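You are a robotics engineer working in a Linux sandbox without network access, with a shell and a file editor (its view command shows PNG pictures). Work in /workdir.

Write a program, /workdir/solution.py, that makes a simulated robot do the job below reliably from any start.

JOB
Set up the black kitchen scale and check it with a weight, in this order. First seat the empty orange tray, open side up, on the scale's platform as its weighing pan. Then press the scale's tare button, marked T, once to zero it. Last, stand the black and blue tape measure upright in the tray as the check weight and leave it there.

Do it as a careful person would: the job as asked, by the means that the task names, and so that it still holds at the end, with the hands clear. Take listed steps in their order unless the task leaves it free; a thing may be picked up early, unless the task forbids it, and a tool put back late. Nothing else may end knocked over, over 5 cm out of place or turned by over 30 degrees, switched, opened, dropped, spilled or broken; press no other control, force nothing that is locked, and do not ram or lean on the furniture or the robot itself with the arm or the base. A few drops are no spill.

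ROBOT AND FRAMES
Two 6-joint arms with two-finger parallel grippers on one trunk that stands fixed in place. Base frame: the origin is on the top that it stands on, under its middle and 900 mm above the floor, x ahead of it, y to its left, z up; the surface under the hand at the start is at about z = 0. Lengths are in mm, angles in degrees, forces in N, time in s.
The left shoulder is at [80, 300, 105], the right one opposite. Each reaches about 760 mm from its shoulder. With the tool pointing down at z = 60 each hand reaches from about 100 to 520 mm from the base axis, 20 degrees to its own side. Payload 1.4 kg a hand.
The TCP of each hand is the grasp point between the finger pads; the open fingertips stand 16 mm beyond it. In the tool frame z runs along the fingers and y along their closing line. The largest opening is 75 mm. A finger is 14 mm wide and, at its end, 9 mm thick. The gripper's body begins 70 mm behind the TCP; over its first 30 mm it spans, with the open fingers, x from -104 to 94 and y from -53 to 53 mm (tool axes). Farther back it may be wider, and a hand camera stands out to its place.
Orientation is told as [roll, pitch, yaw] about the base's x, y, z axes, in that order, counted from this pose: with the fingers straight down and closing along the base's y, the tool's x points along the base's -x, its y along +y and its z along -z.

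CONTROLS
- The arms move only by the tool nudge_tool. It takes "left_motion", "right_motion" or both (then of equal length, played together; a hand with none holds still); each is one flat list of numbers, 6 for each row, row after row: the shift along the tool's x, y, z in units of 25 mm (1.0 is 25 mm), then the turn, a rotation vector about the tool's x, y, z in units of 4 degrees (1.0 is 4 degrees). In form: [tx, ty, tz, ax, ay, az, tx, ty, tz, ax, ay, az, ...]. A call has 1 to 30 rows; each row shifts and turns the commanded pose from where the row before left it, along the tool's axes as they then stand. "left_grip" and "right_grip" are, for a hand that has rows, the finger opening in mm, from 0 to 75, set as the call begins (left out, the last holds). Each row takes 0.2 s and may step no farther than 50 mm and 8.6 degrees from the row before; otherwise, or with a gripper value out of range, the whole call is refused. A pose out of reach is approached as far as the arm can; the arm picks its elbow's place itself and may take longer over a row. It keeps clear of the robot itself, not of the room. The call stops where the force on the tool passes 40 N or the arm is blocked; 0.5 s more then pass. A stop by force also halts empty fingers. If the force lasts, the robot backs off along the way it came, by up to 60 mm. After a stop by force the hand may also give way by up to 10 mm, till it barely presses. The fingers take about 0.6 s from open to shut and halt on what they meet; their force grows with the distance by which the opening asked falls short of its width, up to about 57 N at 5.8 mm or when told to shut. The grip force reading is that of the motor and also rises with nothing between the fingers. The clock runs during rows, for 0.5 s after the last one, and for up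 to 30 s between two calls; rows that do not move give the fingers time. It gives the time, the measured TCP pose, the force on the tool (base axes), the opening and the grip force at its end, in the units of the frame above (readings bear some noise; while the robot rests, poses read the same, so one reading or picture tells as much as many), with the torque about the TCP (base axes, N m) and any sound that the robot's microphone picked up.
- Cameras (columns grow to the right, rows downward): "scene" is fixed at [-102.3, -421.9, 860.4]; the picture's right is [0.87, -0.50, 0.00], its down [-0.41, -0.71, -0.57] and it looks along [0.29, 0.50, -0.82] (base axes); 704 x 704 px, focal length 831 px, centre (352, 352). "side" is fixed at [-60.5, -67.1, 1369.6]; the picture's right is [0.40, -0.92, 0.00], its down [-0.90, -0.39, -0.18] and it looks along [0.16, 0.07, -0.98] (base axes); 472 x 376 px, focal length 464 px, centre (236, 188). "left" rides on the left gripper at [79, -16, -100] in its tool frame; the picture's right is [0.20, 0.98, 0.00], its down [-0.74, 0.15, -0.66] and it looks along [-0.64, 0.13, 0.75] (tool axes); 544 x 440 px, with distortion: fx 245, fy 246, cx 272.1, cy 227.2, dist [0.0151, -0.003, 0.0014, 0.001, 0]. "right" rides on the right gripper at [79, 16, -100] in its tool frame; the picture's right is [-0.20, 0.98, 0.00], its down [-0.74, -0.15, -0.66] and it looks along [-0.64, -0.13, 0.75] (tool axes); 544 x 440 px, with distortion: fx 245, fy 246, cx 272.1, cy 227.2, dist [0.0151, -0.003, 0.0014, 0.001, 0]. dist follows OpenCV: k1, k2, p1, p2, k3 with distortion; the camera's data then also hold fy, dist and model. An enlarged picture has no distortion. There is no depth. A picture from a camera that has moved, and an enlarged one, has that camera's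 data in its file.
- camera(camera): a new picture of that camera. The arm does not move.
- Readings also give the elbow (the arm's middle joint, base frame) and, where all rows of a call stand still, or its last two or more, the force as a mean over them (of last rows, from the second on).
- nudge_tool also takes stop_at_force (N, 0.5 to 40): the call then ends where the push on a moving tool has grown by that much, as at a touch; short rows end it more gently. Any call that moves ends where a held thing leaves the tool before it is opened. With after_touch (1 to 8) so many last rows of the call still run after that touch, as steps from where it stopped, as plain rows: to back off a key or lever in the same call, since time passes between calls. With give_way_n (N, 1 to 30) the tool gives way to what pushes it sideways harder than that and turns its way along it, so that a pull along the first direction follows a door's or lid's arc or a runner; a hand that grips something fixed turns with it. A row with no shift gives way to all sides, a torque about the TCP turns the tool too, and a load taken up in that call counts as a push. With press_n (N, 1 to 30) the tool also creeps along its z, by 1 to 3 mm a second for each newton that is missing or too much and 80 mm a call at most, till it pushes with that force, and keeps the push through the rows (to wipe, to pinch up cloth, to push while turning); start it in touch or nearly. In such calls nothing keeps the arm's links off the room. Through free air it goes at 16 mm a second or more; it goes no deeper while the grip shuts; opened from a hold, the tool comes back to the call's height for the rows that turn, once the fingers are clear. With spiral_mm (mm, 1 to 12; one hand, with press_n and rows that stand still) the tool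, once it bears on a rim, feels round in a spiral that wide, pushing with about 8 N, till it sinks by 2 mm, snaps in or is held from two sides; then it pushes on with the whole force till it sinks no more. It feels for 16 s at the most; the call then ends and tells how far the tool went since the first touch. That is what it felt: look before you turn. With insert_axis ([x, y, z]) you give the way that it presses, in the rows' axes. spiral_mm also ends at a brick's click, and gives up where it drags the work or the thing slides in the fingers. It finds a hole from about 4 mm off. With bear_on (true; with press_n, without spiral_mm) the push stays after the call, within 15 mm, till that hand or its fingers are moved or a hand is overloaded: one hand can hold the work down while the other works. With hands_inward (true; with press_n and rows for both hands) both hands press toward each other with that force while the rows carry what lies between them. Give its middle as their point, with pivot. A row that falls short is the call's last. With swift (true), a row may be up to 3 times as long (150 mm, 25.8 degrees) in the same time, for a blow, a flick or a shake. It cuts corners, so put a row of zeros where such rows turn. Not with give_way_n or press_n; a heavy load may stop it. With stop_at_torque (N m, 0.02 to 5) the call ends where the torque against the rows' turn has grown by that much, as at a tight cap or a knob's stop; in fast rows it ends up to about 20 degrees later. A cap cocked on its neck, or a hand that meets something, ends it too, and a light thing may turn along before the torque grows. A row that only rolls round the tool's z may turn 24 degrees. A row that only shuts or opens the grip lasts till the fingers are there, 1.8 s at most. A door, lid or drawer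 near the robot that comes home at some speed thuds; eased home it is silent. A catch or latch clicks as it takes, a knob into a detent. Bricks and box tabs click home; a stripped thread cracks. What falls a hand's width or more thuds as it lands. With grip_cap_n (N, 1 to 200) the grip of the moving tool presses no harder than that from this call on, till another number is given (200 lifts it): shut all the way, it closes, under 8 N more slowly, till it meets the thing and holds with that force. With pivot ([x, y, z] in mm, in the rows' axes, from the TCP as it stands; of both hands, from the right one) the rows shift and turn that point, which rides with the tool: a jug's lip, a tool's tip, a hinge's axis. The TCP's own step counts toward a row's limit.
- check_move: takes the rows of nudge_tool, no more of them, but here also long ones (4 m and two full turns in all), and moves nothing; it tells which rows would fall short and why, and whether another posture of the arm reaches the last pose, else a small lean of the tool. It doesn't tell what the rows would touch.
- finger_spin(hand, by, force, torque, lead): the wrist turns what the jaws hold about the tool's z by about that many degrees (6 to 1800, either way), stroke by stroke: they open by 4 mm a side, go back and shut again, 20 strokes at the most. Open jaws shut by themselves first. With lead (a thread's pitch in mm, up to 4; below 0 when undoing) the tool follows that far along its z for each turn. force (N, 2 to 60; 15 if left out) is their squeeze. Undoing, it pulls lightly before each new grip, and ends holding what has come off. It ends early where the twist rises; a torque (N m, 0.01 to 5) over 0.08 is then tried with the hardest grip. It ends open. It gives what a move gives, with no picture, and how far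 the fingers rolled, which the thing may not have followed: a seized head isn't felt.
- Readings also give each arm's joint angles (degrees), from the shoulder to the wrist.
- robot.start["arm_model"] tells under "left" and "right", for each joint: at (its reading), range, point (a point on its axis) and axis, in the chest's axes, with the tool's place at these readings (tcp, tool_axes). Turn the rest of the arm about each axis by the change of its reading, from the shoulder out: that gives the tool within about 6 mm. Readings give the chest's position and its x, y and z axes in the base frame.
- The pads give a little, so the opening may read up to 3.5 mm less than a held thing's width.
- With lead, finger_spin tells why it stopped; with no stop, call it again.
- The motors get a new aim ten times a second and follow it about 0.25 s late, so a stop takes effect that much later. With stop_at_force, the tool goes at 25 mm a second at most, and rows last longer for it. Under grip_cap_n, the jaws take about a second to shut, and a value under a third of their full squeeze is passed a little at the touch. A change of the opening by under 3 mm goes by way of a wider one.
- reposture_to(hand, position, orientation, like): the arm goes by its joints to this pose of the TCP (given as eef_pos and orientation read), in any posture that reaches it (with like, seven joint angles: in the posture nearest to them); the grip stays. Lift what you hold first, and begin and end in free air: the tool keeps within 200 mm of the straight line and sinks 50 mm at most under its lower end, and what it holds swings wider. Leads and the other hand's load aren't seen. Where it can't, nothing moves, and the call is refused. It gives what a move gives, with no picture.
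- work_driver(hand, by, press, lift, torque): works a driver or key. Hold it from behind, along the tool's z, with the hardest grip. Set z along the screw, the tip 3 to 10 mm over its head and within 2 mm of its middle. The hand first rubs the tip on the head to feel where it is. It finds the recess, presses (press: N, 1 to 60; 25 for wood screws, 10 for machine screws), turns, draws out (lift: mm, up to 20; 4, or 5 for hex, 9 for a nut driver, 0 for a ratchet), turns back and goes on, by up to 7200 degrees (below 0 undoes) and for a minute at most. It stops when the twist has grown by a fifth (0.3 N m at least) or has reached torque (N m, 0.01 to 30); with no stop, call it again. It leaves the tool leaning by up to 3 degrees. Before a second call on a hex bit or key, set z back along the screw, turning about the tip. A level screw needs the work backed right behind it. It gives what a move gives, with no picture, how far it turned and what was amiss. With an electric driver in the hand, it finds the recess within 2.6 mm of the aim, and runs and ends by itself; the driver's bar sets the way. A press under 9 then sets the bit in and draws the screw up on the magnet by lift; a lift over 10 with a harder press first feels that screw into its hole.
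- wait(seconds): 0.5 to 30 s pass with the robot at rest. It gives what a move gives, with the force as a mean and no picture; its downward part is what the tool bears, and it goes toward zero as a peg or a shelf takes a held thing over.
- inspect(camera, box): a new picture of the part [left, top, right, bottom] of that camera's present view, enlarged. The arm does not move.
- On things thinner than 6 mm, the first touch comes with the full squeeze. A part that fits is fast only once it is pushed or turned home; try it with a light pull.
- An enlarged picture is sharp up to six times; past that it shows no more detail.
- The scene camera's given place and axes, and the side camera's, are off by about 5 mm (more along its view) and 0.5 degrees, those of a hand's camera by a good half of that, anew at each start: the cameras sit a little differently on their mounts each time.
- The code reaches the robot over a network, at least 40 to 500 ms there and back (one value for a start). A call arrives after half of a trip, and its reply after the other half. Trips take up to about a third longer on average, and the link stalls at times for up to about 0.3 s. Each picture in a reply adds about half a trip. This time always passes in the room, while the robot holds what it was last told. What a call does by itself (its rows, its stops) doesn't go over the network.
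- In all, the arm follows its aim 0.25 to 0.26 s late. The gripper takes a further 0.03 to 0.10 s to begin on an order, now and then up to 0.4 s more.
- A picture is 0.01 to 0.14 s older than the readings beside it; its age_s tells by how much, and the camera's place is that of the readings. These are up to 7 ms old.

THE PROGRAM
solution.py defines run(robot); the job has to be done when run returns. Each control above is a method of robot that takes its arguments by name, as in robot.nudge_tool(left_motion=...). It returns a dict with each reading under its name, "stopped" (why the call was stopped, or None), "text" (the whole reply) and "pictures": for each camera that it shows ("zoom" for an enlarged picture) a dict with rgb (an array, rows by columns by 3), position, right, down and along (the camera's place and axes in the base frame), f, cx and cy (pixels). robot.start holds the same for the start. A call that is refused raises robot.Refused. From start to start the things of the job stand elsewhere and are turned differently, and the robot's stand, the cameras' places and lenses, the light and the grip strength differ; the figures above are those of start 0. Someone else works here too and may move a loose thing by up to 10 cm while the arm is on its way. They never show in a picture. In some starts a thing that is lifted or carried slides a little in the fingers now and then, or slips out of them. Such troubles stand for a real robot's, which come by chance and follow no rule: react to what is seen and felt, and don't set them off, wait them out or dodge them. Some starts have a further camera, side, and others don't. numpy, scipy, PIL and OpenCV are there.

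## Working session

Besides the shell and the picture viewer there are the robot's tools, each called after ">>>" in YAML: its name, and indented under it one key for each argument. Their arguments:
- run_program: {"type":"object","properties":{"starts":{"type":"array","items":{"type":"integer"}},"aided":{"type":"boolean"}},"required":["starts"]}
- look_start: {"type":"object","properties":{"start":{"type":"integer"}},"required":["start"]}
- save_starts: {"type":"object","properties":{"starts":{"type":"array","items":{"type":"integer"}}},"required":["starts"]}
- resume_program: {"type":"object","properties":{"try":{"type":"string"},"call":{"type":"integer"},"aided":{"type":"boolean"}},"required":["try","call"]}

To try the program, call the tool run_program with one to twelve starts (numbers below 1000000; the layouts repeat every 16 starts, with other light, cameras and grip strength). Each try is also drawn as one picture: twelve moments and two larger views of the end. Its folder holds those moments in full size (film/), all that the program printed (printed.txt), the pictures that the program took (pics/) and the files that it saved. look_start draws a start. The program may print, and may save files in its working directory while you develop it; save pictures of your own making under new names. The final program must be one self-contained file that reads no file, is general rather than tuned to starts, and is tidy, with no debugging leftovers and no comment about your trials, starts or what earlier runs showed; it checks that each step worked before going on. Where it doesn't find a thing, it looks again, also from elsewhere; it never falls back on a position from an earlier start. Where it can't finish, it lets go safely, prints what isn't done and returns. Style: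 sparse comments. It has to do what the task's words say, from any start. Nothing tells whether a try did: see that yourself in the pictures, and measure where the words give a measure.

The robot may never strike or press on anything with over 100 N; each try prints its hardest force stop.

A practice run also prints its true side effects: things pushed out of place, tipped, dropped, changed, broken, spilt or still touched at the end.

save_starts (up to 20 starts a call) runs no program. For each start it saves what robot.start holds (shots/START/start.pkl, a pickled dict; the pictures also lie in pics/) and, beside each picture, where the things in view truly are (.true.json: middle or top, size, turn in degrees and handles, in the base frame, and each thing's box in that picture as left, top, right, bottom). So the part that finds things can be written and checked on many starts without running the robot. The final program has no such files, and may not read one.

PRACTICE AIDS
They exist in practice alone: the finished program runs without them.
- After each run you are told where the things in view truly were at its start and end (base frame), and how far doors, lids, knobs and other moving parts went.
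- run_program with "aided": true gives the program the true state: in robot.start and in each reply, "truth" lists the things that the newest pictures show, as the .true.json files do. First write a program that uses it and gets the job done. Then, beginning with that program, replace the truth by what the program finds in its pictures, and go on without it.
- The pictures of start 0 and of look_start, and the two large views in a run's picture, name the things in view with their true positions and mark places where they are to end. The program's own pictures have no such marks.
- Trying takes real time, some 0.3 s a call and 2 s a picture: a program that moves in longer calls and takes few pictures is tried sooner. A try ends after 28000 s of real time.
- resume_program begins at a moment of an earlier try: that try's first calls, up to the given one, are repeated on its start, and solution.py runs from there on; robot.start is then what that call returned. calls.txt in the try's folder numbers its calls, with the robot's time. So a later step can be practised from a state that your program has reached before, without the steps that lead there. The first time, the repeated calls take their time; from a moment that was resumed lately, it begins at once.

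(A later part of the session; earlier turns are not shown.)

View /workdir/tmp/a.png

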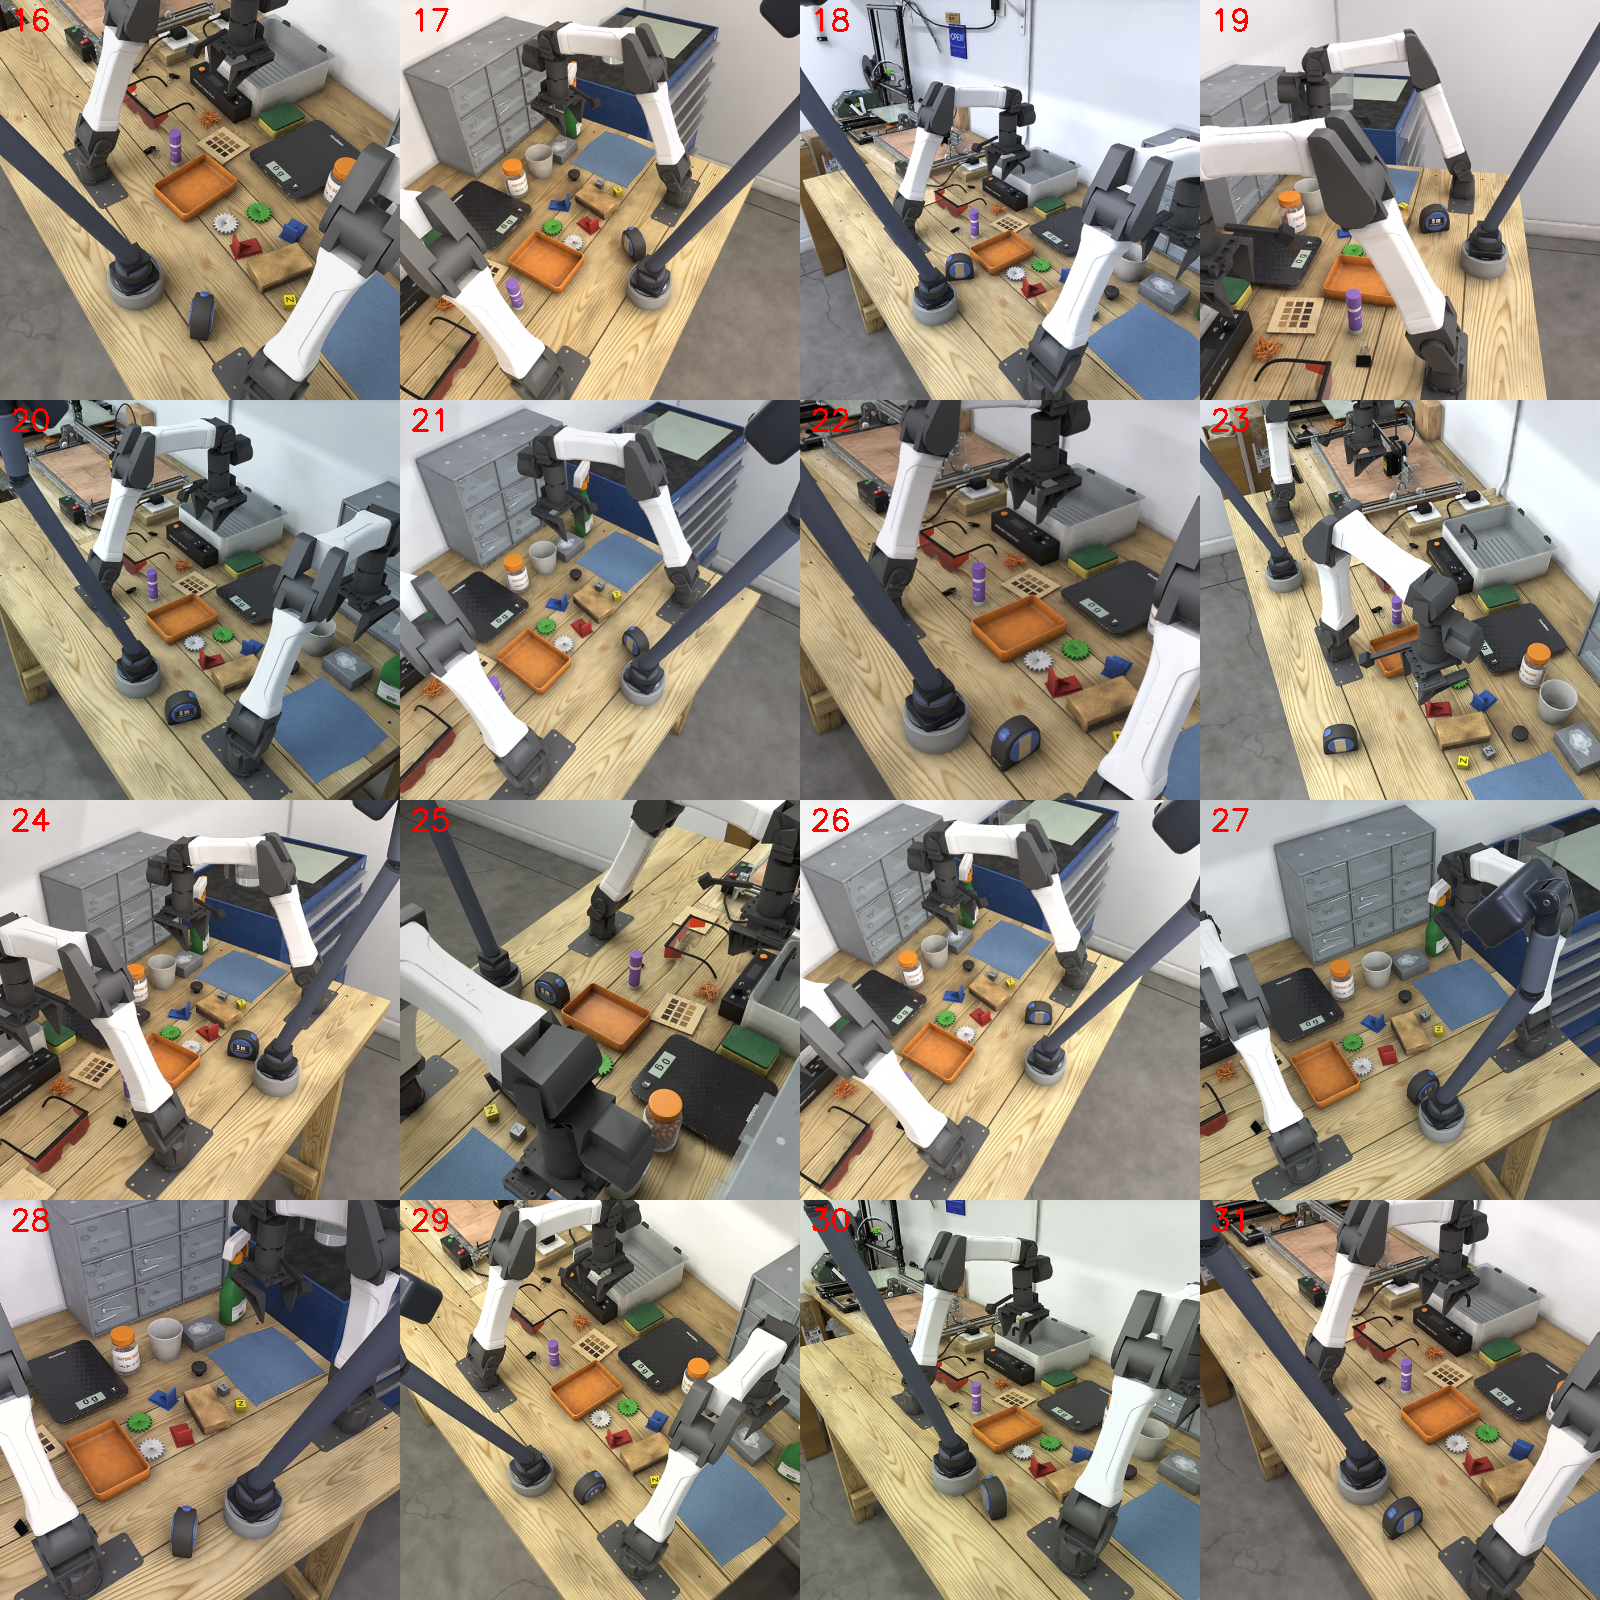

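```bash
mkdir -p /workdir/dev; cd /workdir/dev
cat > kin.py <<'EOF'
import numpy as np
from scipy.spatial.transform import Rotation as Rot
DOWN = np.diag([-1.0, 1.0, -1.0])
def rot(axis, deg):
    return Rot.from_rotvec(np.radians(deg)*np.asarray(axis,float)/np.linalg.norm(axis)).as_matrix()
def from_rpy(rpy):
    return Rot.from_euler('xyz', rpy, degrees=True).as_matrix() @ DOWN
def fk(model, q):
    R=np.eye(3); t=np.zeros(3)
    for a,p,q0,qq in zip(model['axis'],model['point'],model['at'],q):
        if np.linalg.norm(a)<.5: continue
        Ri=rot(a,qq-q0); p=np.array(p)
        t=R@(p-Ri@p)+t; R=R@Ri
    return R@np.array(model['tcp'])+t+[0,0,105], R@np.array(model['tool_axes']).T
EOF
python3 -c "
from kin import *
import pickle
np.set_printoptions(precision=2,suppress=True)
for i in [0,7,11]:
  s=pickle.load(open(f'../shots/{i}/start.pkl','rb'))
  for h in ['left','right']:
    m=s['arm_model'][h]
    print(i,h,m['at'],s['chest position'])
    # transform to canonical zero
    q0=[0,0,0,90,90,90,0]
    R=np.eye(3); t=np.zeros(3)
    for a,p,qa,qq in zip(m['axis'],m['point'],m['at'],q0):
        if np.linalg.norm(a)<.5: continue
        p=np.array(p)
        print('   ',R@p+t,R@np.array(a))
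        Ri=rot(a,qq-qa)
        t=R@(p-Ri@p)+t; R=R@Ri
    print(fk(m,q0))
"

```

```text
0 left [0.24, 24.65, 0.0, 74.39, 80.65, 89.75, 0.5] [0.1, -0.0, 105.2]
    [ 60.  300.  -40.9] [ 0.  0. -1.]
    [ 80.   299.98   0.  ] [-0.  1.  0.]
    [ 79.97 299.94 264.05] [-0.  1. -0.]
    [325.   299.99 323.99] [-0.  1. -0.]
    [364.5  300.05 249.98] [ 1.  0. -0.]
    [325.01 300.04 214.69] [-0. -0.  1.]
(array([281.  , 300.02, 188.73]), array([[-1., -0.,  0.],
       [-0.,  1.,  0.],
       [-0.,  0., -1.]]))
0 right [12.11, 24.51, 0.0, 73.31, 81.86, 89.67, 11.77] [0.1, -0.0, 105.2]
    [  60.  -300.   -40.9] [0. 0. 1.]
    [  79.95 -299.98   -0.  ] [0. 1. 0.]
    [  79.93 -299.96  264.09] [ 0.  1. -0.]
    [ 324.92 -300.    324.08] [0. 1. 0.]
    [ 364.4  -299.97  250.06] [-1. -0. -0.]
    [ 324.96 -300.03  214.78] [ 0. -0. -1.]
(array([ 280.9 , -300.06,  188.76]), array([[-1.,  0.,  0.],
       [ 0.,  1., -0.],
       [-0., -0., -1.]]))
7 left [0.3, 4.11, 0.0, 98.88, 76.94, 89.7, 0.54] [-0.2, -0.1, 105.1]
    [ 60.  300.  -40.9] [ 0.  0. -1.]
    [ 80. 300.   0.] [0. 1. 0.]
    [ 79.97 300.   264.08] [0. 1. 0.]
    [324.96 299.93 324.08] [0. 1. 0.]
    [364.47 300.03 250.03] [ 1. -0.  0.]
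    [325.03 300.01 214.78] [-0. -0.  1.]
(array([280.97, 299.98, 188.73]), array([[-1., -0.,  0.],
       [-0.,  1.,  0.],
       [-0.,  0., -1.]]))
7 right [-59.01, 1.23, 0.0, 102.0, 76.5, 90.43, -58.71] [-0.2, -0.1, 105.1]
    [  60.  -300.   -40.9] [0. 0. 1.]
    [  79.96 -299.97    0.  ] [-0.  1.  0.]
    [  79.99 -300.01  264.06] [-0.  1. -0.]
    [ 324.99 -299.97  324.02] [-0.  1. -0.]
    [ 364.52 -300.01  250.04] [-1. -0. -0.]
    [ 324.99 -300.02  214.72] [ 0.  0. -1.]
(array([ 281.01, -300.  ,  188.74]), array([[-1., -0.,  0.],
       [-0.,  1.,  0.],
       [-0.,  0., -1.]]))
11 left [0.24, 24.49, 0.0, 77.6, 77.47, 89.76, 0.47] [0.1, -0.1, 104.9]
    [ 60.  300.  -40.9] [ 0.  0. -1.]
    [ 80.   299.98   0.  ] [-0.  1.  0.]
    [ 79.95 299.93 264.03] [-0.  1. -0.]
    [324.91 299.99 324.07] [-0.  1. -0.]
    [364.44 300.06 250.06] [ 1.  0. -0.]
    [324.97 300.04 214.77] [ 0. -0.  1.]
(array([280.96, 299.97, 188.7 ]), array([[-1., -0., -0.],
       [ 0.,  1.,  0.],
       [ 0., -0., -1.]]))
11 right [0.33, 4.11, 0.0, 99.08, 77.01, 89.7, 0.33] [0.1, -0.1, 104.9]
    [  60.  -300.   -40.9] [0. 0. 1.]
    [  80.   -300.02   -0.  ] [0. 1. 0.]
    [  79.97 -300.02  264.08] [ 0.  1. -0.]
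    [ 324.95 -299.98  324.06] [ 0.  1. -0.]
    [ 364.51 -300.    250.1 ] [-1.  0. -0.]
    [ 325.04 -299.96  214.76] [ 0. -0. -1.]
(array([ 281.  , -300.04,  188.7 ]), array([[-1.,  0.,  0.],
       [ 0.,  1., -0.],
       [-0., -0., -1.]]))
```

```bash
cd /workdir/dev; cat > base0.py <<'EOF'
import pickle
import numpy as np
import cv2
from scipy.spatial.transform import Rotation as Rot
np.set_printoptions(precision=1, suppress=True, linewidth=200)
DOWN = np.diag([-1.0, 1.0, -1.0])
def rx(d): return Rot.from_euler('x', d, degrees=True).as_matrix()
def ry(d): return Rot.from_euler('y', d, degrees=True).as_matrix()
def rz(d): return Rot.from_euler('z', d, degrees=True).as_matrix()
def from_rpy(rpy): return Rot.from_euler('xyz', rpy, degrees=True).as_matrix() @ DOWN
def to_rpy(R): return Rot.from_matrix(R @ DOWN).as_euler('xyz', degrees=True)
def aim(yaw, tilt=0, roll=0): return rz(yaw) @ ry(-tilt) @ rx(roll) @ DOWN
LOG = []
class Arm:
    def __init__(s, robot, side):
        s.robot, s.side = robot, side
        s.read(robot.start)
        s.cp, s.cR = s.p.copy(), s.R.copy()
    def read(s, r):
        s.p = np.array(r[s.side + '_eef_pos']); s.R = from_rpy(r[s.side + '_orientation'])
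        s.f = np.array(r[s.side + '_contact_force']); s.gap = r[s.side + '_finger_gap']; s.q = np.array(r[s.side + '_joint angles'])
    def rows(s, p0, R0, p, R, step=25, ang=6):
        rv = Rot.from_matrix(R0.T @ R).as_rotvec(degrees=True)
        n = int(max(1, np.ceil(np.linalg.norm(p - p0) / step), np.ceil(np.linalg.norm(rv) / ang)))
        out = []
        for i in range(n):
            Ri = R0 @ Rot.from_rotvec(rv * i / n, degrees=True).as_matrix()
            out.append(list(Ri.T @ (p - p0) / n / 25) + list(rv / n / 4))
        return out
    def send(s, rows, grip=None, tag='', **kw):
        if grip is not None: kw[s.side + '_grip'] = grip
        r = s.robot.nudge_tool(**{s.side + '_motion': [float(v) for row in rows for v in row]}, **kw)
        s.read(r)
        print(tag, 't', r['time_s'], 'cmd', s.cp, to_rpy(s.cR), 'read', s.p, to_rpy(s.R), 'F', s.f, 'gap', s.gap, r[s.side + '_gripper_force'], 'q', s.q, r['stopped'], list(r['pictures']))
        LOG.append((tag, r))
        return r
    def go(s, p, R, grip=None, tag='', step=25, from_read=False, **kw):
        p = np.array(p, float)
        rows = s.rows(s.p if from_read else s.cp, s.R if from_read else s.cR, p, R, step)
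        s.cp, s.cR = p, R
        while rows:
            r = s.send(rows[:30], grip, tag, **kw); rows = rows[30:]
        return r
def snap(robot, cam, tag, box=None):
    r = robot.camera(camera=cam) if box is None else robot.inspect(camera=cam, box=box)
    LOG.append((tag, r)); return r
def dump(): pickle.dump([(t, dict(r)) for t, r in LOG], open('log.pkl', 'wb'))
EOF
cat base0.py > ../solution.py; cat >> ../solution.py <<'EOF'
def run(robot):
    L = Arm(robot, 'left')
    r = L.go([380, 297, 200], aim(0), tag='up')
    print(r['text']); print(list(r))
    L.send([[0]*6], tag='still')
    L.send([[0]*6], tag='still')
    L.go([260, 130, 200], aim(-40), tag='a')
    r = snap(robot, 'left', 'a'); print(r['text']); print(list(r))
    L.go([240, 120, 120], aim(-40), tag='b')
    L.go([240, 120, 120], aim(0), tag='c')
    L.go([240, 120, 120], aim(-90), tag='d')
    L.go([400, 60, 150], aim(-30, 10), tag='e')
    L.go([480, 60, 130], aim(-30, 20), tag='f')
    L.go([420, 30, 80], aim(-30, 10), grip=0, tag='g')
    r = snap(robot, 'left', 'gz', [172, 60, 372, 260]); print(r['text'], {k: v for k, v in r['pictures']['zoom'].items() if k != 'rgb'}, r['pictures']['zoom']['rgb'].shape)
    L.go([400, 60, 180], aim(-30, 10), tag='h')
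    L.go([380, 297, 200], aim(0), tag='i')
    R = Arm(robot, 'right')
    R.go([350, -219, 200], aim(10), tag='ra')
    R.go([150, -120, 200], aim(47), tag='rb')
    R.go([80, -110, 160], aim(47), tag='rc')
    R.go([60, -126, 110], aim(47), tag='rd')
    snap(robot, 'scene', 'end')
    print(robot.check_move(right_motion=[0,0,-2,0,0,0, -4,0,0,0,0,0, -4,0,0,0,0,0, 0,0,0,0,0,-20, 0,0,0,0,0,-20]))
    dump()
EOF
```

```text
(no output)
```

>>> run_program:
  starts: [0]
  aided: true

```text
start 0: the program ran to its end; ended at 31 s after 20 calls; force stops 0; side effects: none; picture: runs/003_start0/film.png
truly, at the start (base frame, mm): printed tray middle [219.0, 134.0, 15.0], turned 7.0 degrees; kitchen scale pan top [498.0, 70.0, 18.0], turned -90.0 degrees; kitchen scale tare button middle [394.0, 15.0, 19.0], slid to -0.0 (shut 0.0, open 2.0); tape measure middle [60.0, -126.0, 33.0], turned 47.0 degrees; dryer heat dial middle [432.0, 300.0, 57.0], turned to 0.0 degrees (shut 0.0, open 180.0); failed print middle [370.0, 303.0, 9.0], turned -90.0 degrees; printed knob middle [350.0, -175.0, 13.0], turned 132.0 degrees; printed block middle [450.0, -250.0, 18.0], turned -90.0 degrees; printed cup middle [450.0, -150.0, 38.0], turned -90.0 degrees; scorched coaster middle [350.0, 215.0, 3.0], turned -82.0 degrees; dryer start button middle [435.0, 430.0, 53.0], slid to -0.0 (shut 0.0, open 2.0); printed cube middle [270.0, -185.0, 10.0], turned 95.0 degrees; glass cleaner bottle middle [480.0, -370.0, 112.0], turned 110.0 degrees; sponge middle [510.0, 198.0, 16.0]; glue stick cap middle [230.0, 230.0, 79.0], turned -90.0 degrees; spool dryer middle [559.0, 360.0, 46.0], turned -90.0 degrees
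truly, at the end (base frame, mm): printed tray middle [219.0, 134.0, 15.0], turned 7.0 degrees; kitchen scale pan top [498.0, 70.0, 18.0], turned -90.0 degrees; kitchen scale tare button middle [394.0, 15.0, 19.0], slid to -0.0 (shut 0.0, open 2.0); tape measure middle [60.0, -126.0, 33.0], turned 47.0 degrees; dryer heat dial middle [432.0, 300.0, 57.0], turned to 0.0 degrees (shut 0.0, open 180.0); failed print middle [370.0, 303.0, 9.0], turned -90.0 degrees; printed bracket middle [220.0, -45.0, 20.0], turned -16.0 degrees; printed cube middle [210.0, -185.0, 10.0], turned 58.0 degrees; sanding block middle [240.0, -120.0, 15.0], turned -10.0 degrees; dryer start button middle [435.0, 430.0, 53.0], slid to -0.0 (shut 0.0, open 2.0); scorched coaster middle [350.0, 215.0, 3.0], turned -82.0 degrees; glue stick cap middle [230.0, 230.0, 79.0], turned -90.0 degrees; printed gear middle [220.0, 25.0, 4.0], turned -90.0 degrees; printed cube middle [270.0, -185.0, 10.0], turned 95.0 degrees; dryer lid middle [583.0, 360.0, 98.0], turned to -0.0 degrees (shut 0.0, open 100.0); spool dryer middle [559.0, 360.0, 46.0], turned -90.0 degrees
truly, parts that move: kitchen scale tare button slides from 0 (shut) to 2 (open) mm: -0 at the start, -0 to -0 on the way, -0 at the end; dryer heat dial turns from 0 (shut) to 180 (open) degrees: 0 at the start, 0 to 0 on the way, 0 at the end; dryer start button slides from 0 (shut) to 2 (open) mm: -0 at the start, -0 to -0 on the way, -0 at the end; clip lever turns from 0 (shut) to 35 (open) degrees: -0 at the start, -0 to -0 on the way, -0 at the end; dryer lid turns from 0 (shut) to 100 (open) degrees: -0 at the start, -0 to -0 on the way, -0 at the end
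d 16.0 degrees; no clear posture reaches the last pose from here)', 'truth': [{'name': 'printed tray', 'centre': [219.0, 134.0, 15.0], 'size': [150.0, 110.0, 30.0], 'yaw': 7.0, 'tilt': 0, 'foot_top_z': [0.0, 30.0]}, {'name': 'kitchen scale pan', 'top': [498.0, 70.0, 18.0], 'size': [146.0, 140.0], 'yaw': -90.0}, {'name': 'kitchen scale tare button', 'centre': [394.0, 15.0, 19.0], 'handles': [[394.0, 15.0, 21.0]], 'moves': 'slides', 'axis': [0.0, 0.0, -1.0], 'now': -0.0, 'shut_open': [0.0, 2.0]}, {'name': 'tape measure', 'centre': [60.0, -126.0, 33.0], 'size': [72.0, 32.0, 67.0], 'yaw': 47.0, 'tilt': 1, 'foot_top_z': [0.0, 67.0]}, {'name': 'dryer heat dial', 'centre': [432.0, 300.0, 57.0], 'handles': [[432.0, 300.0, 58.0]], 'moves': 'turns', 'axis': [0.0, 0.0, -1.0], 'pivot': [432.0, 300.0, 50.0], 'now': 0.0, 'shut_open': [0.0, 180.0]}, {'name': 'failed print', 'centre': [370.0, 303.0, 9.0], 'size': [47.0, 47.0, 19.0], 'yaw': -90.0, 'tilt': 1, 'foot_top_z': [-1.0, 20.0]}, {'name': 'printed bracket', 'centre': [220.0, -45.0, 20.0], 'size': [58.0, 38.0, 40.0], 'yaw': -16.0, 'tilt': 0, 'foot_top_z': [0.0, 40.0]}, {'name': 'printed cube', 'centre': [210.0, -185.0, 10.0], 'size': [20.0, 20.0, 20.0], 'yaw': 58.0, 'tilt': 0, 'foot_top_z': [0.0, 20.0]}, {'name': 'sanding block', 'centre': [240.0, -120.0, 15.0], 'size': [110.0, 62.0, 30.0], 'yaw': -10.0, 'tilt': 0, 'foot_top_z': [0.0, 30.0]}, {'name': 'dryer start button', 'centre': [435.0, 430.0, 53.0], 'handles': [[435.0, 430.0, 55.0]], 'moves': 'slides', 'axis': [0.0, 0.0, -1.0], 'now': -0.0, 'shut_open': [0.0, 2.0]}, {'name': 'scorched coaster', 'centre': [350.0, 215.0, 3.0], 'size': [90.0, 90.0, 6.0], 'yaw': -82.0, 'tilt': 0, 'foot_top_z': [0.0, 6.0]}, {'name': 'glue stick cap', 'centre': [230.0, 230.0, 79.0], 'size': [26.0, 26.0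, 26.0], 'yaw': -90.0, 'tilt': 0, 'foot_top_z': [66.0, 92.0]}, {'name': 'printed gear', 'centre': [220.0, 25.0, 4.0], 'size': [52.0, 51.0, 8.0], 'yaw': -90.0, 'tilt': 0, 'foot_top_z': [0.0, 8.0]}, {'name': 'printed cube', 'centre': [270.0, -185.0, 10.0], 'size': [20.0, 20.0, 20.0], 'yaw': 95.0, 'tilt': 0, 'foot_top_z': [0.0, 20.0]}, {'name': 'dryer lid', 'centre': [583.0, 360.0, 98.0], 'handles': [[495.0, 360.0, 128.0]], 'moves': 'turns', 'axis': [0.0, 1.0, 0.0], 'pivot': [708.0, 360.0, 95.0], 'now': -0.0, 'shut_open': [0.0, 100.0]}, {'name': 'spool dryer', 'centre': [559.0, 360.0, 46.0], 'size': [236.0, 288.0, 92.0], 'yaw': -90.0, 'tilt': 0, 'foot_top_z': [0.0, 92.0]}], 'pictures': {}}
```

```bash
cd /workdir/runs/003_start0; ls . pics film; cut -c1-700 printed.txt; cat calls.txt | cut -c1-150 | head -8
```

```text
.:
calls.txt
film
film.png
log.pkl
pics
printed.txt
solution.py

film:
00_0s.png
01_5s.png
02_5s.png
03_13s.png
04_19s.png
05_19s.png
06_25s.png
07_25s.png
08_30s.png
09_31s.png
10_31s.png
11_31s.png

pics:
000_left.json
000_left.png
000_right.json
000_right.png
000_scene.json
000_scene.png
000_side.json
000_side.png
006_left.json
006_left.png
015_zoom.json
015_zoom.png
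024_scene.json
024_scene.png
up t 1.1 cmd [380. 297. 200.] [0. 0. 0.] read [389.3 298.1 157.3] [-0.3 -0.2  0.3] F [-1.5 -0.5 -2.1] gap 74.8 0.1 q [ 0.1 23.5  0.  68.7 87.7 89.7  0.5] None []
time_s: 1.1
left_eef_pos: [389.3, 298.1, 157.3]
left_orientation: [-0.3, -0.2, 0.3]
left_contact_force: [-1.5, -0.5, -2.1]
left_ft_torque: [0.0, -0.04, 0.03]
left_finger_gap: 74.8
left_gripper_force: 0.1
left_joint angles: [0.1, 23.5, 0.0, 68.7, 87.7, 89.7, 0.5]
left_elbow: [187.4, 302.5, 347.1]
left hand out of reach, approached as far as the arm can: row 2 (row 2: joint 4 at its end (1 is at the shoulder); short by 4.0 mm and 0.0 degrees)
right_eef_pos: [389.1, -219.3, 130.8]
right_orientation: [0.4, -0.3, 0.3]
right_contact_force: [-0.9, 0.0, 0.3]
right_ft_torque: [-0.01, 0.02, 0.01]
right_finger_gap: 75.2
right_gripper_force: 0.1
right_joint angles: [12.1, 24.5, 0.0, 73.3, 81.9, 89.7, 11.8]
right_elbow: [183.8, -274.3, 346.4]
left joints allow a turn about the tool's z of: [120.0, -120.0]
chest position: [0.1, -0.0, 105.2]
chest axes: [[1.0, 0.0, 0.0], [0.0, 1.0, 0.0], [0.0, 0.0, 1.0]]
['stopped', 'text', 'time_s', 'left_eef_pos', 'left_orientation', 'left_contact_force', 'left_ft_torque', 'left_finger_gap', 'left_gripper_force', 'left_joint angles', 'left_elbow', 'left hand out of reach, approached as far as the arm can', 'right_eef_pos', 'right_orientation', 'right_contact_force', 'right_ft_torque', 'right_finger_gap', 'right_gripper_force', 'right_joint angles', 'right_elbow', "left joints allow a turn about the tool's z of", 'chest position', 'chest axes', 'truth', 'pictures']
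still t 2.0 cmd [380. 297. 200.] [0. 0. 0.] read [389.4 298.1 157.4] [-0.3 -0.2  0.3] F [ 0.7 -0.4 -1.6] gap 74.8 0.1 q [ 0.1 23.5  0.  68.6 87.6 89.7  0.5] None []
still t 2.9 cmd [380. 297. 200.] [0. 0. 0.] read [389.4 298.1 157.5] [-0.3 -0.3  0.3] F [ 0.5  0.  -1.5] gap 74.8 0.0 q [ 0.1 23.5  0.  68.6 87.6 89.7  0.5] None []
a t 5.4 cmd [260. 130. 200.] [  0.   0. -40.] read [269.  131.  158.3] [ -0.2  -0.3 -39.9] F [-2.   0.9 -1.2] gap 74.8 0.1 q [39.   9.1  0.  87.2 83.5 89.8 -0.9] None []
taken
['stopped', 'text', 'taken', 'truth', 'pictures']
b t 7.1 cmd [240. 120. 120.] [  0.   0. -40.] read [250.3 120.7  78.8] [ -0.1  -0.2 -40.1] F [-0.2  1.   1.3] gap 74.8 0.1 q [ 42.8   8.    0.  106.5  65.3  89.9   2.7] None []
c t 9.4 cmd [240. 120. 120.] [0. 0. 0.] read [250.6 120.1  77.5] [-0.2 -0.2 -0.4] F [ 3.1 -3.6  0.3] gap 74.8 0.1 q [ 37.5   6.    0.  109.1  64.6  90.   37.1] None []
d t 13.1 cmd [240. 120. 120.] [  0.   0. -90.] read [250.8 120.   78. ] [  0.2  -0.2 -89.7] F [ 2.2 -1.9  0.1] gap 74.8 0.1 q [ 49.6   5.7   0.  109.4  64.7  90.1 -40.2] None []
e t 16.0 cmd [400.  60. 150.] [ -0. -10. -30.] read [410.4  58.5 109.4] [ -0.1 -10.6 -30.5] F [-5.8  2.9 -1.6] gap 74.8 0.1 q [34.4 35.9  0.  59.9 73.6 90.7  3.9] None []
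f t 17.5 cmd [480.  60. 130.] [  0. -20. -30.] read [488.3  61.6  89.7] [  0.2 -20.2 -29.7] F [-7.3  4.1 -1.6] gap 74.8 0.0 q [29.2 42.4  0.  54.4 63.  90.  -0.5] None []
g t 19.1 cmd [420.  30.  80.] [ -0. -10. -30.] read [430.3  29.9  41.5] [ -0.1 -10.8 -30. ] F [1.4 0.4 1.7] gap 0.0 43.6 q [35.9 44.4  0.  61.2 63.7 90.9  5.7] None []
2.22 times; it has an f, cx and cy of its own {'position': array([339.6,  63.7, 124.6]), 'right': array([ 0.3,  0.9, -0. ]), 'down': array([ 0.6, -0.2,  0.8]), 'along': array([ 0.7, -0.3, -0.6]), 'f': 544.9, 'cx': 272.5, 'cy': 368.9, 'age_s': 0.031} (442, 544, 3)
h t 21.1 cmd [400.  60. 180.] [ -0. -10. -30.] read [408.9  60.4 137.1] [  0.1 -10.2 -29.7] F [-0.1 -0.4 -1.9] gap 0.0 44.2 q [34.4 37.7  0.  50.6 81.6 90.9  4.5] None []
i t 23.8 cmd [380. 297. 200.] [0. 0. 0.] read [390.3 298.2 159.3] [ 0.1 -0.6  0.5] F [-4.5  0.2 -2.7] gap 0.0 43.8 q [ 0.3 23.5  0.  68.3 87.7 90.2  0.7] None []
ra t 25.1 cmd [ 350. -219.  200.] [ 0.  0. 10.] read [ 368.8 -219.1  163.1] [ 0.3 -0.6  4.5] F [ 0.1  0.2 -2. ] gap 75.2 0.0 q [13.3 20.6  0.  71.3 87.4 89.8  8.8] None []
rb t 27.6 cmd [ 150. -120.  200.] [ 0.  0. 47.] read [ 175.6 -104.   162.7] [ 0.1 -0.5 42.4] F [2.5 2.6 1.5] gap 75.2 0.1 q [56.8 -0.4  0.  96.3 83.6 90.  14.4] None []
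rc t 29.1 cmd [  80. -110.  160.] [ 0.  0. 47.] read [106.3 -89.2 120.8] [ 0.1 -0.3 42.3] F [2.5 2.7 0.8] gap 75.2 0.1 q [ 71.9  -4.5   0.  109.8  74.4  90.   29.5] None []
rd t 30.4 cmd [  60. -126.  110.] [ 0.  0. 47.] read [  85.7 -102.3   70.6] [ 0.1 -0.2 42.3] F [1.4 2.2 0.8] gap 75.2 0.1 q [ 75.7  -7.1   0.  123.6  63.2  90.   33.4] None []
{'stopped': None, 'text': 'right hand would fall short: row 5 (row 5: joint 6 at its end (1 is at the shoulder); short by 1.0 mm and 16.0 degrees; no clear posture reaches the last pose from here)', 'right hand would fall short': 'row 5 (row 5: joint 6 at its end (1 is at the shoulder); short by 1.0 mm and 16.0 degrees; no clear posture reaches the last pose from here)', 'truth': [{'name': 'printed tray', 'centre': [219.0, 134.0, 15.0], 'size': [150.0, 110.0, 30.0], 'yaw': 7.0, 'tilt': 0, 'foot_top_z': [0.0, 30.0]}, {'name': 'kitchen scale pan', 'top': [498.0, 70.0, 18.0], 'size': [146.0, 140.0], 'yaw': -90.0}, {'name': 'kitchen scale tare button', 'centre': [394.0, 15.0, 19.0], 'handles': [
1 1.1 s nudge_tool
2 2.0 s nudge_tool
3 2.9 s nudge_tool
4 5.4 s nudge_tool
5 5.5 s camera
6 7.1 s nudge_tool
7 9.4 s nudge_tool
8 13.1 s nudge_tool
```

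View /workdir/runs/003_start0/film.png

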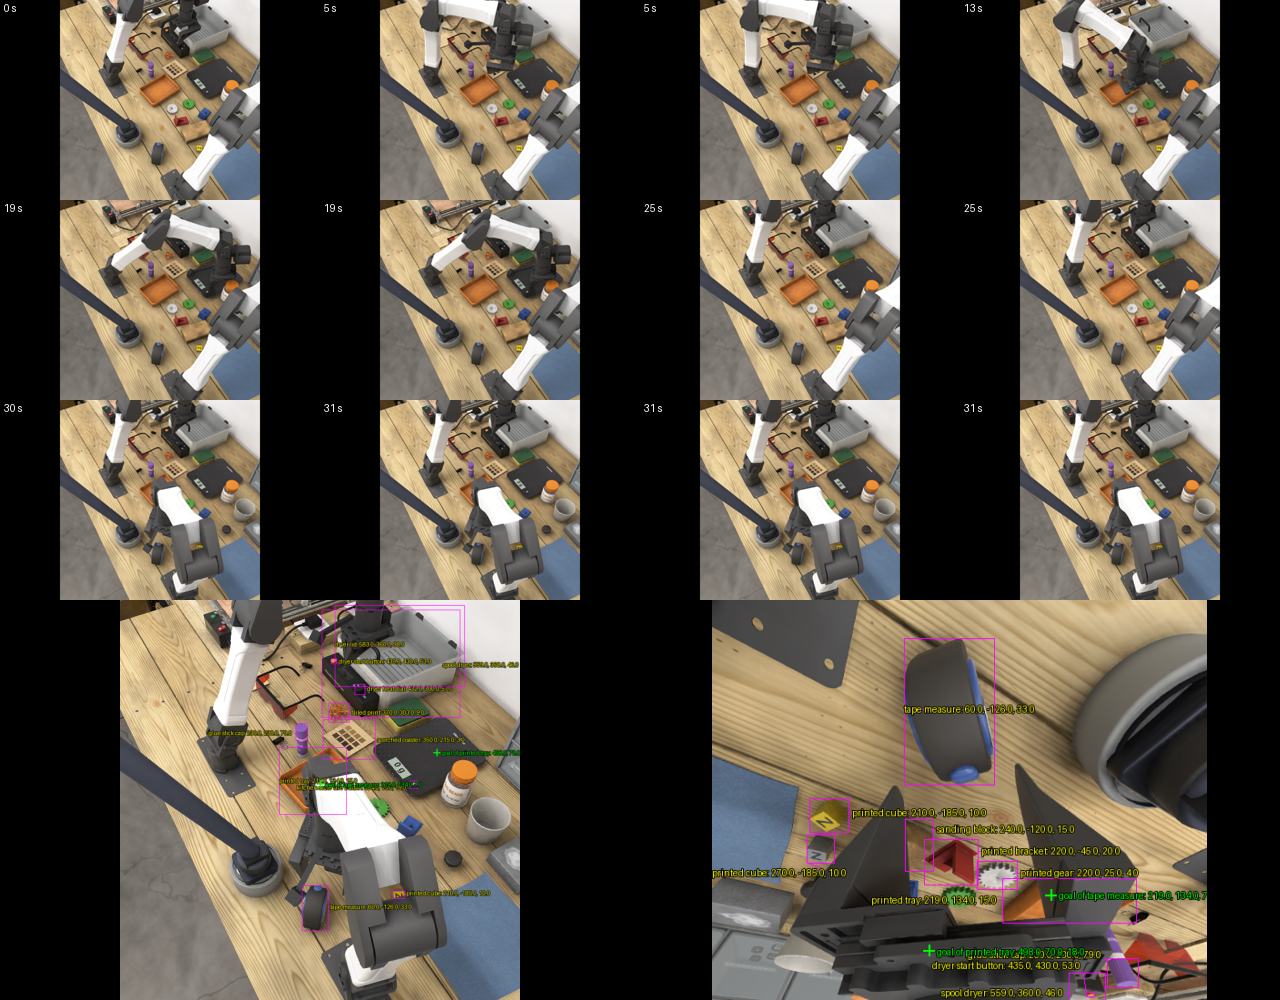

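View /workdir/runs/003_start0/pics/006_left.png

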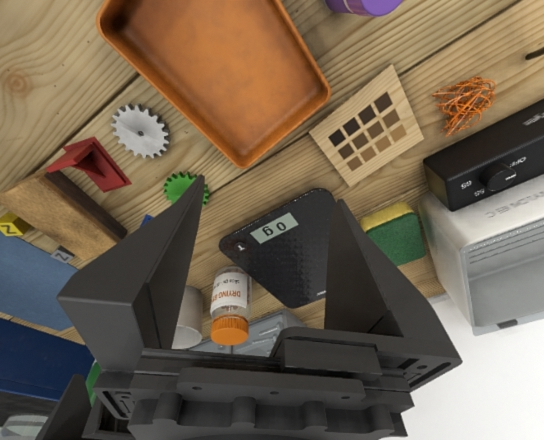

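View /workdir/runs/003_start0/pics/015_zoom.png

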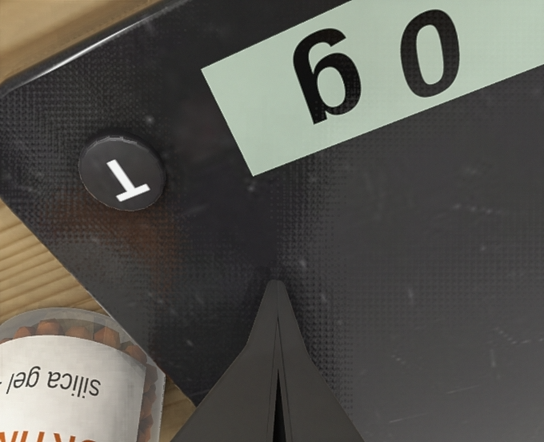

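```bash
cd /workdir/dev; cat > base1.py <<'EOF'
import pickle
import numpy as np
import cv2
from scipy.spatial.transform import Rotation as Rot
np.set_printoptions(precision=1, suppress=True, linewidth=200)
DOWN = np.diag([-1.0, 1.0, -1.0])
def rx(d): return Rot.from_euler('x', d, degrees=True).as_matrix()
def ry(d): return Rot.from_euler('y', d, degrees=True).as_matrix()
def rz(d): return Rot.from_euler('z', d, degrees=True).as_matrix()
def from_rpy(rpy): return Rot.from_euler('xyz', rpy, degrees=True).as_matrix() @ DOWN
def to_rpy(R): return Rot.from_matrix(R @ DOWN).as_euler('xyz', degrees=True)
def aim(yaw, tilt=0, roll=0): return rz(yaw) @ ry(-tilt) @ rx(roll) @ DOWN
FORE = np.hypot(245, 60); BEND = np.degrees(np.arctan2(60, 245))
def ik(side, p, R):
    sg = 1 if side == 'left' else -1
    w = p - R @ [44, 0, 166.3] - [60, 300 * sg, 105]
    az = np.degrees(np.arctan2(w[1], w[0]))
    pitch, a5, a6 = Rot.from_matrix(rz(-az) @ R @ DOWN).as_euler('YXZ', degrees=True)
    r = np.hypot(w[0], w[1]) - 20 + 74 * np.sin(np.radians(pitch)); h = w[2] + 74 * np.cos(np.radians(pitch))
    d = np.hypot(r, h)
    if not 40 < d < 515: return None
    inner = np.degrees(np.arccos((264**2 + FORE**2 - d*d) / (2*264*FORE)))
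    q2 = np.degrees(np.arctan2(r, h) - np.arccos((264**2 + d*d - FORE**2) / (2*264*d)))
    q3 = 180 + BEND - inner
    return np.array([az, q2, q3, pitch + 180 - q2 - q3, a5, a6])
def fk(side, q):
    sg = 1 if side == 'left' else -1
    A = rz(q[0]); pitch = q[1] + q[2] + q[3] - 180
    w = A @ ([20, 0, 0] + ry(q[1]) @ [0, 0, 264] + ry(q[1] + q[2] - 90) @ [245, 0, 60] + ry(pitch) @ [0, 0, -74]) + [60, 300 * sg, 105]
    R = A @ ry(pitch) @ rx(q[4]) @ rz(q[5]) @ DOWN
    return w + R @ [44, 0, 166.3], R
LOG = []
class Arm:
    def __init__(s, robot, side):
        s.robot, s.side = robot, side
        s.read(robot.start)
    def read(s, r):
        s.p = np.array(r[s.side + '_eef_pos']); s.R = from_rpy(r[s.side + '_orientation'])
        s.f = np.array(r[s.side + '_contact_force']); s.gap = r[s.side + '_finger_gap']; s.q = np.array(r[s.side + '_joint angles'])
    def rows(s, poses):
        out = []
        for (p0, R0), (p1, R1) in zip(poses, poses[1:]):
            out.append(list(R0.T @ (p1 - p0) / 25) + list(Rot.from_matrix(R0.T @ R1).as_rotvec(degrees=True) / 4))
        return out
    def send(s, rows, grip=None, tag='', **kw):
        if grip is not None: kw[s.side + '_grip'] = grip
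        r = s.robot.nudge_tool(**{s.side + '_motion': [float(v) for row in rows for v in row]}, **kw)
        s.read(r)
        print(tag, 't', r['time_s'], 'read', s.p, to_rpy(s.R), 'F', s.f, 'gap', s.gap, r[s.side + '_gripper_force'], r['stopped'], [v for k, v in r.items() if 'reach' in k or 'sound' in k or 'hear' in k])
        LOG.append((tag, r))
        return r
    def go(s, p, R, grip=None, tag='', step=30, joint=False, **kw):
        p = np.array(p, float)
        q1 = ik(s.side, p, R)
        if q1 is None or q1[3] > 87 or abs(q1[5]) > 117: print('UNREACHABLE', tag, q1); return
        rv = Rot.from_matrix(s.R.T @ R).as_rotvec(degrees=True)
        n = int(max(1, np.ceil(np.linalg.norm(p - s.p) / step), np.ceil(np.linalg.norm(rv) / 6)))
        if joint:
            q0 = ik(s.side, s.p, s.R); n = int(max(n, np.abs(q1 - q0).max() / 5))
            poses = [fk(s.side, q0 + (q1 - q0) * i / n) for i in range(n + 1)]
        else:
            poses = [(s.p + (p - s.p) * i / n, s.R @ Rot.from_rotvec(rv * i / n, degrees=True).as_matrix()) for i in range(n + 1)]
        rows = s.rows(poses)
        while rows:
            r = s.send(rows[:30], grip, tag, **kw); rows = rows[30:]
        return r
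def snap(robot, cam, tag, box=None):
    r = robot.camera(camera=cam) if box is None else robot.inspect(camera=cam, box=[int(b) for b in box])
    LOG.append((tag, r)); return r
def dump(): pickle.dump([(t, dict(r)) for t, r in LOG], open('log.pkl', 'wb'))
def proj(c, P):
    d = np.asarray(P, float) - c['position']
    z = d @ c['along']
    return np.stack([c['cx'] + c['f'] * (d @ c['right']) / z, c['cy'] + c['f'] * (d @ c['down']) / z], -1)
def zoom(robot, cam, tag, P, mm):
    c = robot.start['pictures'][cam]; u = proj(c, P); h = mm * c['f'] / ((np.array(P) - c['position']) @ c['along'])
    H, W = c['rgb'].shape[:2]
    return snap(robot, cam, tag, [max(0, u[0] - h), max(0, u[1] - h), min(W, u[0] + h), min(H, u[1] + h)])
EOF
python3 -c "
from base1 import *
for side,p,o in [('right',[85.7,-102.3,70.6],[0.1,-0.2,42.3]),('left',[488.3,61.6,89.7],[0.2,-20.2,-29.7])]:
    q=ik(side,np.array(p),from_rpy(o)); print(q, fk(side,q)[0], to_rpy(fk(side,q)[1]))
"
cat base1.py > ../solution.py; cat >> ../solution.py <<'EOF'
def run(robot):
    L = Arm(robot, 'left'); R = Arm(robot, 'right')
    L.go([380, 297, 190], aim(0, 10), tag='up')
    R.go([350, -219, 190], aim(10, 10), tag='ra')
    L.go([250, 480, 190], aim(45, 10), tag='park', joint=True)
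    R.go([230, -480, 190], aim(-45, 10), tag='park', joint=True)
    snap(robot, 'scene', 'scene'); snap(robot, 'side', 'side')
    for x in (20, 240, 470):
        for y in (-200, 20, 240):
            zoom(robot, 'side', 'mosaic', [x, y, 0], 135)
    zoom(robot, 'scene', 'ztape', [60, -126, 33], 65)
    zoom(robot, 'scene', 'ztray', [219, 134, 15], 100)
    zoom(robot, 'scene', 'zscale', [470, 70, 15], 140)
    for i, (p, yaw, tilt, j) in enumerate([([260, 130, 170], -40, 5, True), ([280, 130, 130], 0, 0, False), ([280, 130, 90], 0, 0, False), ([220, 80, 100], -90, 0, False), ([260, 180, 100], 0, 15, False),
            ([420, 40, 130], -30, 5, False), ([420, 30, 80], -30, 0, False), ([430, 30, 80], 0, 10, False), ([490, 70, 130], -30, 25, False), ([490, 70, 90], -30, 20, False)]):
        L.go(p, aim(yaw, tilt), tag=f'L{i}', joint=j); snap(robot, 'left', f'L{i}')
    snap(robot, 'scene', 'Lside')
    L.go([400, 150, 170], aim(-30, 15), tag='Lup')
    L.go([250, 480, 190], aim(45, 10), tag='park', joint=True)
    for i, (p, yaw, tilt, j) in enumerate([([300, -60, 170], 45, 5, True), ([280, 120, 120], 60, 15, False), ([430, 60, 150], 40, 30, False), ([490, 70, 150], 40, 40, False), ([300, -60, 170], 45, 5, False),
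            ([100, -100, 150], 47, 0, False), ([70, -116, 105], 47, 0, False), ([120, -120, 110], 0, 0, False), ([110, -170, 110], -30, 0, False), ([80, -100, 120], 90, 0, False)]):
        R.go(p, aim(yaw, tilt), tag=f'R{i}', joint=j); snap(robot, 'right', f'R{i}')
        if i in (6, 7, 8): snap(robot, 'right', f'R{i}z', [136, 0, 408, 220])
    dump()
EOF
```

```text
[ 75.6  -7.  123.6  63.2  -0.  -33.3] [  85.7 -102.3   70.6] [ 0.1 -0.2 42.3]
[-29.2  42.4  54.4  63.    0.   -0.5] [488.3  61.6  89.7] [  0.2 -20.2 -29.7]
```

>>> run_program:
  starts: [0]
  aided: true

```text
start 0: the program ran to its end; ended at 68 s after 62 calls; force stops 0; side effects: none; picture: runs/004_start0/film.png
truly, at the start (base frame, mm): printed tray middle [219.0, 134.0, 15.0], turned 7.0 degrees; kitchen scale pan top [498.0, 70.0, 18.0], turned -90.0 degrees; kitchen scale tare button middle [394.0, 15.0, 19.0], slid to -0.0 (shut 0.0, open 2.0); tape measure middle [60.0, -126.0, 33.0], turned 47.0 degrees; dryer heat dial middle [432.0, 300.0, 57.0], turned to 0.0 degrees (shut 0.0, open 180.0); failed print middle [370.0, 303.0, 9.0], turned -90.0 degrees; printed knob middle [350.0, -175.0, 13.0], turned 132.0 degrees; printed block middle [450.0, -250.0, 18.0], turned -90.0 degrees; printed cup middle [450.0, -150.0, 38.0], turned -90.0 degrees; scorched coaster middle [350.0, 215.0, 3.0], turned -82.0 degrees; dryer start button middle [435.0, 430.0, 53.0], slid to -0.0 (shut 0.0, open 2.0); printed cube middle [270.0, -185.0, 10.0], turned 95.0 degrees; glass cleaner bottle middle [480.0, -370.0, 112.0], turned 110.0 degrees; sponge middle [510.0, 198.0, 16.0]; glue stick cap middle [230.0, 230.0, 79.0], turned -90.0 degrees; spool dryer middle [559.0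, 360.0, 46.0], turned -90.0 degrees
truly, at the end (base frame, mm): printed tray middle [219.0, 134.0, 15.0], turned 7.0 degrees; kitchen scale pan top [498.0, 70.0, 18.0], turned -90.0 degrees; kitchen scale tare button middle [394.0, 15.0, 19.0], slid to -0.0 (shut 0.0, open 2.0); tape measure middle [60.0, -126.0, 33.0], turned 47.0 degrees; pair of laser goggles middle [299.0, 414.0, 25.0], turned -86.0 degrees; printed bracket middle [220.0, -45.0, 20.0], turned -16.0 degrees; printed cube middle [210.0, -185.0, 10.0], turned 58.0 degrees; sanding block middle [240.0, -120.0, 15.0], turned -10.0 degrees; plywood coaster middle [225.0, 530.0, 3.0], turned -87.0 degrees; printed gear middle [220.0, 25.0, 4.0], turned -90.0 degrees; engraver mains cord middle [322.0, 611.0, 21.0]; clip lever middle [387.0, 499.0, 10.0], turned to -0.0 degrees (shut 0.0, open 35.0); printed cube middle [270.0, -185.0, 10.0], turned 95.0 degrees; binder clip middle [384.0, 497.0, 5.0], turned -60.0 degrees; dryer start button middle [435.0, 430.0, 53.0], slid to -0.0 (shut 0.0, open 2.0); printed bracket middle [325.0, -65.0, 20.0], turned 21.0 degrees
truly, parts that move: kitchen scale tare button slides from 0 (shut) to 2 (open) mm: -0 at the start, -0 to -0 on the way, -0 at the end; dryer heat dial turns from 0 (shut) to 180 (open) degrees: 0 at the start, 0 to 0 on the way, 0 at the end; dryer start button slides from 0 (shut) to 2 (open) mm: -0 at the start, -0 to -0 on the way, -0 at the end; glass cleaner bottle trigger turns from 0 (shut) to 20 (open) degrees: -0 at the start, -0 to -0 on the way, -0 at the end; clip lever turns from 0 (shut) to 35 (open) degrees: -0 at the start, -0 to -0 on the way, -0 at the end; engraver power switch turns from -12 (shut) to 12 (open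) degrees: -12 at the start, -12 to -12 on the way, -12 at the end; clip lever turns from 0 (shut) to 35 (open) degrees: -0 at the start, -0 to -0 on the way, -0 at the end; clip lever turns from 0 (shut) to 35 (open) degrees: -0 at the start, -0 to -0 on the way, -0 at the end
up t 1.3 read [380.1 297.2 188.3] [-0.2 -9.8  0.1] F [2.6 0.3 0.3] gap 74.8 0.0 None []
ra t 2.6 read [ 351.3 -219.3  190.3] [  0.4 -10.    9.5] F [3.1 1.  2.1] gap 75.2 0.2 None []
park t 4.9 read [248.4 481.7 190.9] [  0.3 -10.   45. ] F [2.8 2.  1.5] gap 74.8 0.0 None []
park t 8.0 read [ 231.3 -479.8  190.3] [ -0.3 -10.2 -44.6] F [ 1.4 -1.7  2.8] gap 75.2 0.1 None []
L0 t 15.9 read [261.1 129.3 169.3] [  0.   -5.4 -40.1] F [-2.3  2.4 -2.2] gap 74.8 0.1 None []
L1 t 18.2 read [279.3 130.  131.6] [ 0.3  0.  -0.2] F [ 0.9 -1.6  1.7] gap 74.8 0.0 None []
L2 t 19.6 read [278.9 129.4  91.5] [ 0.1 -0.2 -0.1] F [-1.9  1.   2.2] gap 74.8 0.0 None []
L3 t 23.6 read [222.7  78.8  99.3] [ -0.1  -0.5 -89.2] F [ 1.8 -2.5 -0.5] gap 74.8 0.0 None []
L4 t 27.8 read [258.8 180.3 100.5] [  0.2 -14.7  -1. ] F [ 1.9 -2.3  1.8] gap 74.8 0.1 None []
UNREACHABLE L5 None
UNREACHABLE L6 None
L7 t 30.9 read [435.1  32.2  80.4] [  0.  -10.6   0.4] F [-4.5  4.9 -2.6] gap 74.8 0.1 None []
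L8 t 33.0 read [486.9  69.7 127.9] [  0.1 -24.  -29.7] F [ 5.1 -3.4  2. ] gap 74.8 0.1 None []
L9 t 34.4 read [491.2  70.5  93.1] [ -0.3 -20.6 -30. ] F [-5.8  3.2 -2.5] gap 74.8 0.1 None []
Lup t 36.6 read [402.3 148.2 168.8] [  0.5 -15.3 -29.9] F [ 4.2 -2.   2.3] gap 74.8 0.0 None []
park t 39.9 read [252.8 483.1 190.2] [ 0.3 -9.8 44.2] F [1.5 1.1 1.7] gap 74.8 0.1 None []
R0 t 44.2 read [296.5 -61.1 171.3] [ 0.  -5.3 45.3] F [-3.6 -3.  -1.6] gap 75.2 0.1 None []
R1 t 46.6 read [280.9 121.1 118.6] [  0.2 -15.   59.6] F [-3.1 -6.5 -3.6] gap 75.2 0.1 None []
R2 t 48.8 read [430.6  58.5 150.7] [ -0.5 -29.6  40.8] F [4.8 4.1 3.2] gap 75.2 0.1 None []
R3 t 50.3 read [488.7  69.7 152.2] [  0.  -40.   39.2] F [-5.2 -3.8 -2.7] gap 75.2 0.1 None []
R4 t 52.9 read [303.8 -60.  167.2] [-0.2 -5.6 45.4] F [3.6 3.2 2.4] gap 75.2 0.1 None []
R5 t 55.2 read [101.1 -99.3 149.3] [-0.1  0.1 47.3] F [0.9 1.9 2.1] gap 75.2 0.0 None []
R6 t 56.6 read [  67.9 -116.7  105.8] [ 0.1  0.4 47. ] F [1.3 2.  0.7] gap 75.2 0.1 None []
R7 t 59.5 read [ 120.8 -120.4  110.7] [0.5 0.  0.2] F [0.9 1.3 0.2] gap 75.2 0.0 None []
R8 t 61.9 read [ 109.9 -169.4  110.6] [  0.    0.2 -30.1] F [-0.3  1.1  0.1] gap 75.2 0.1 None []
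R9 t 67.4 read [  80.3 -101.4  118.4] [ 0.   0.4 89.5] F [ 0.1 -2.9 -2.2] gap 75.2 0.2 None []
```

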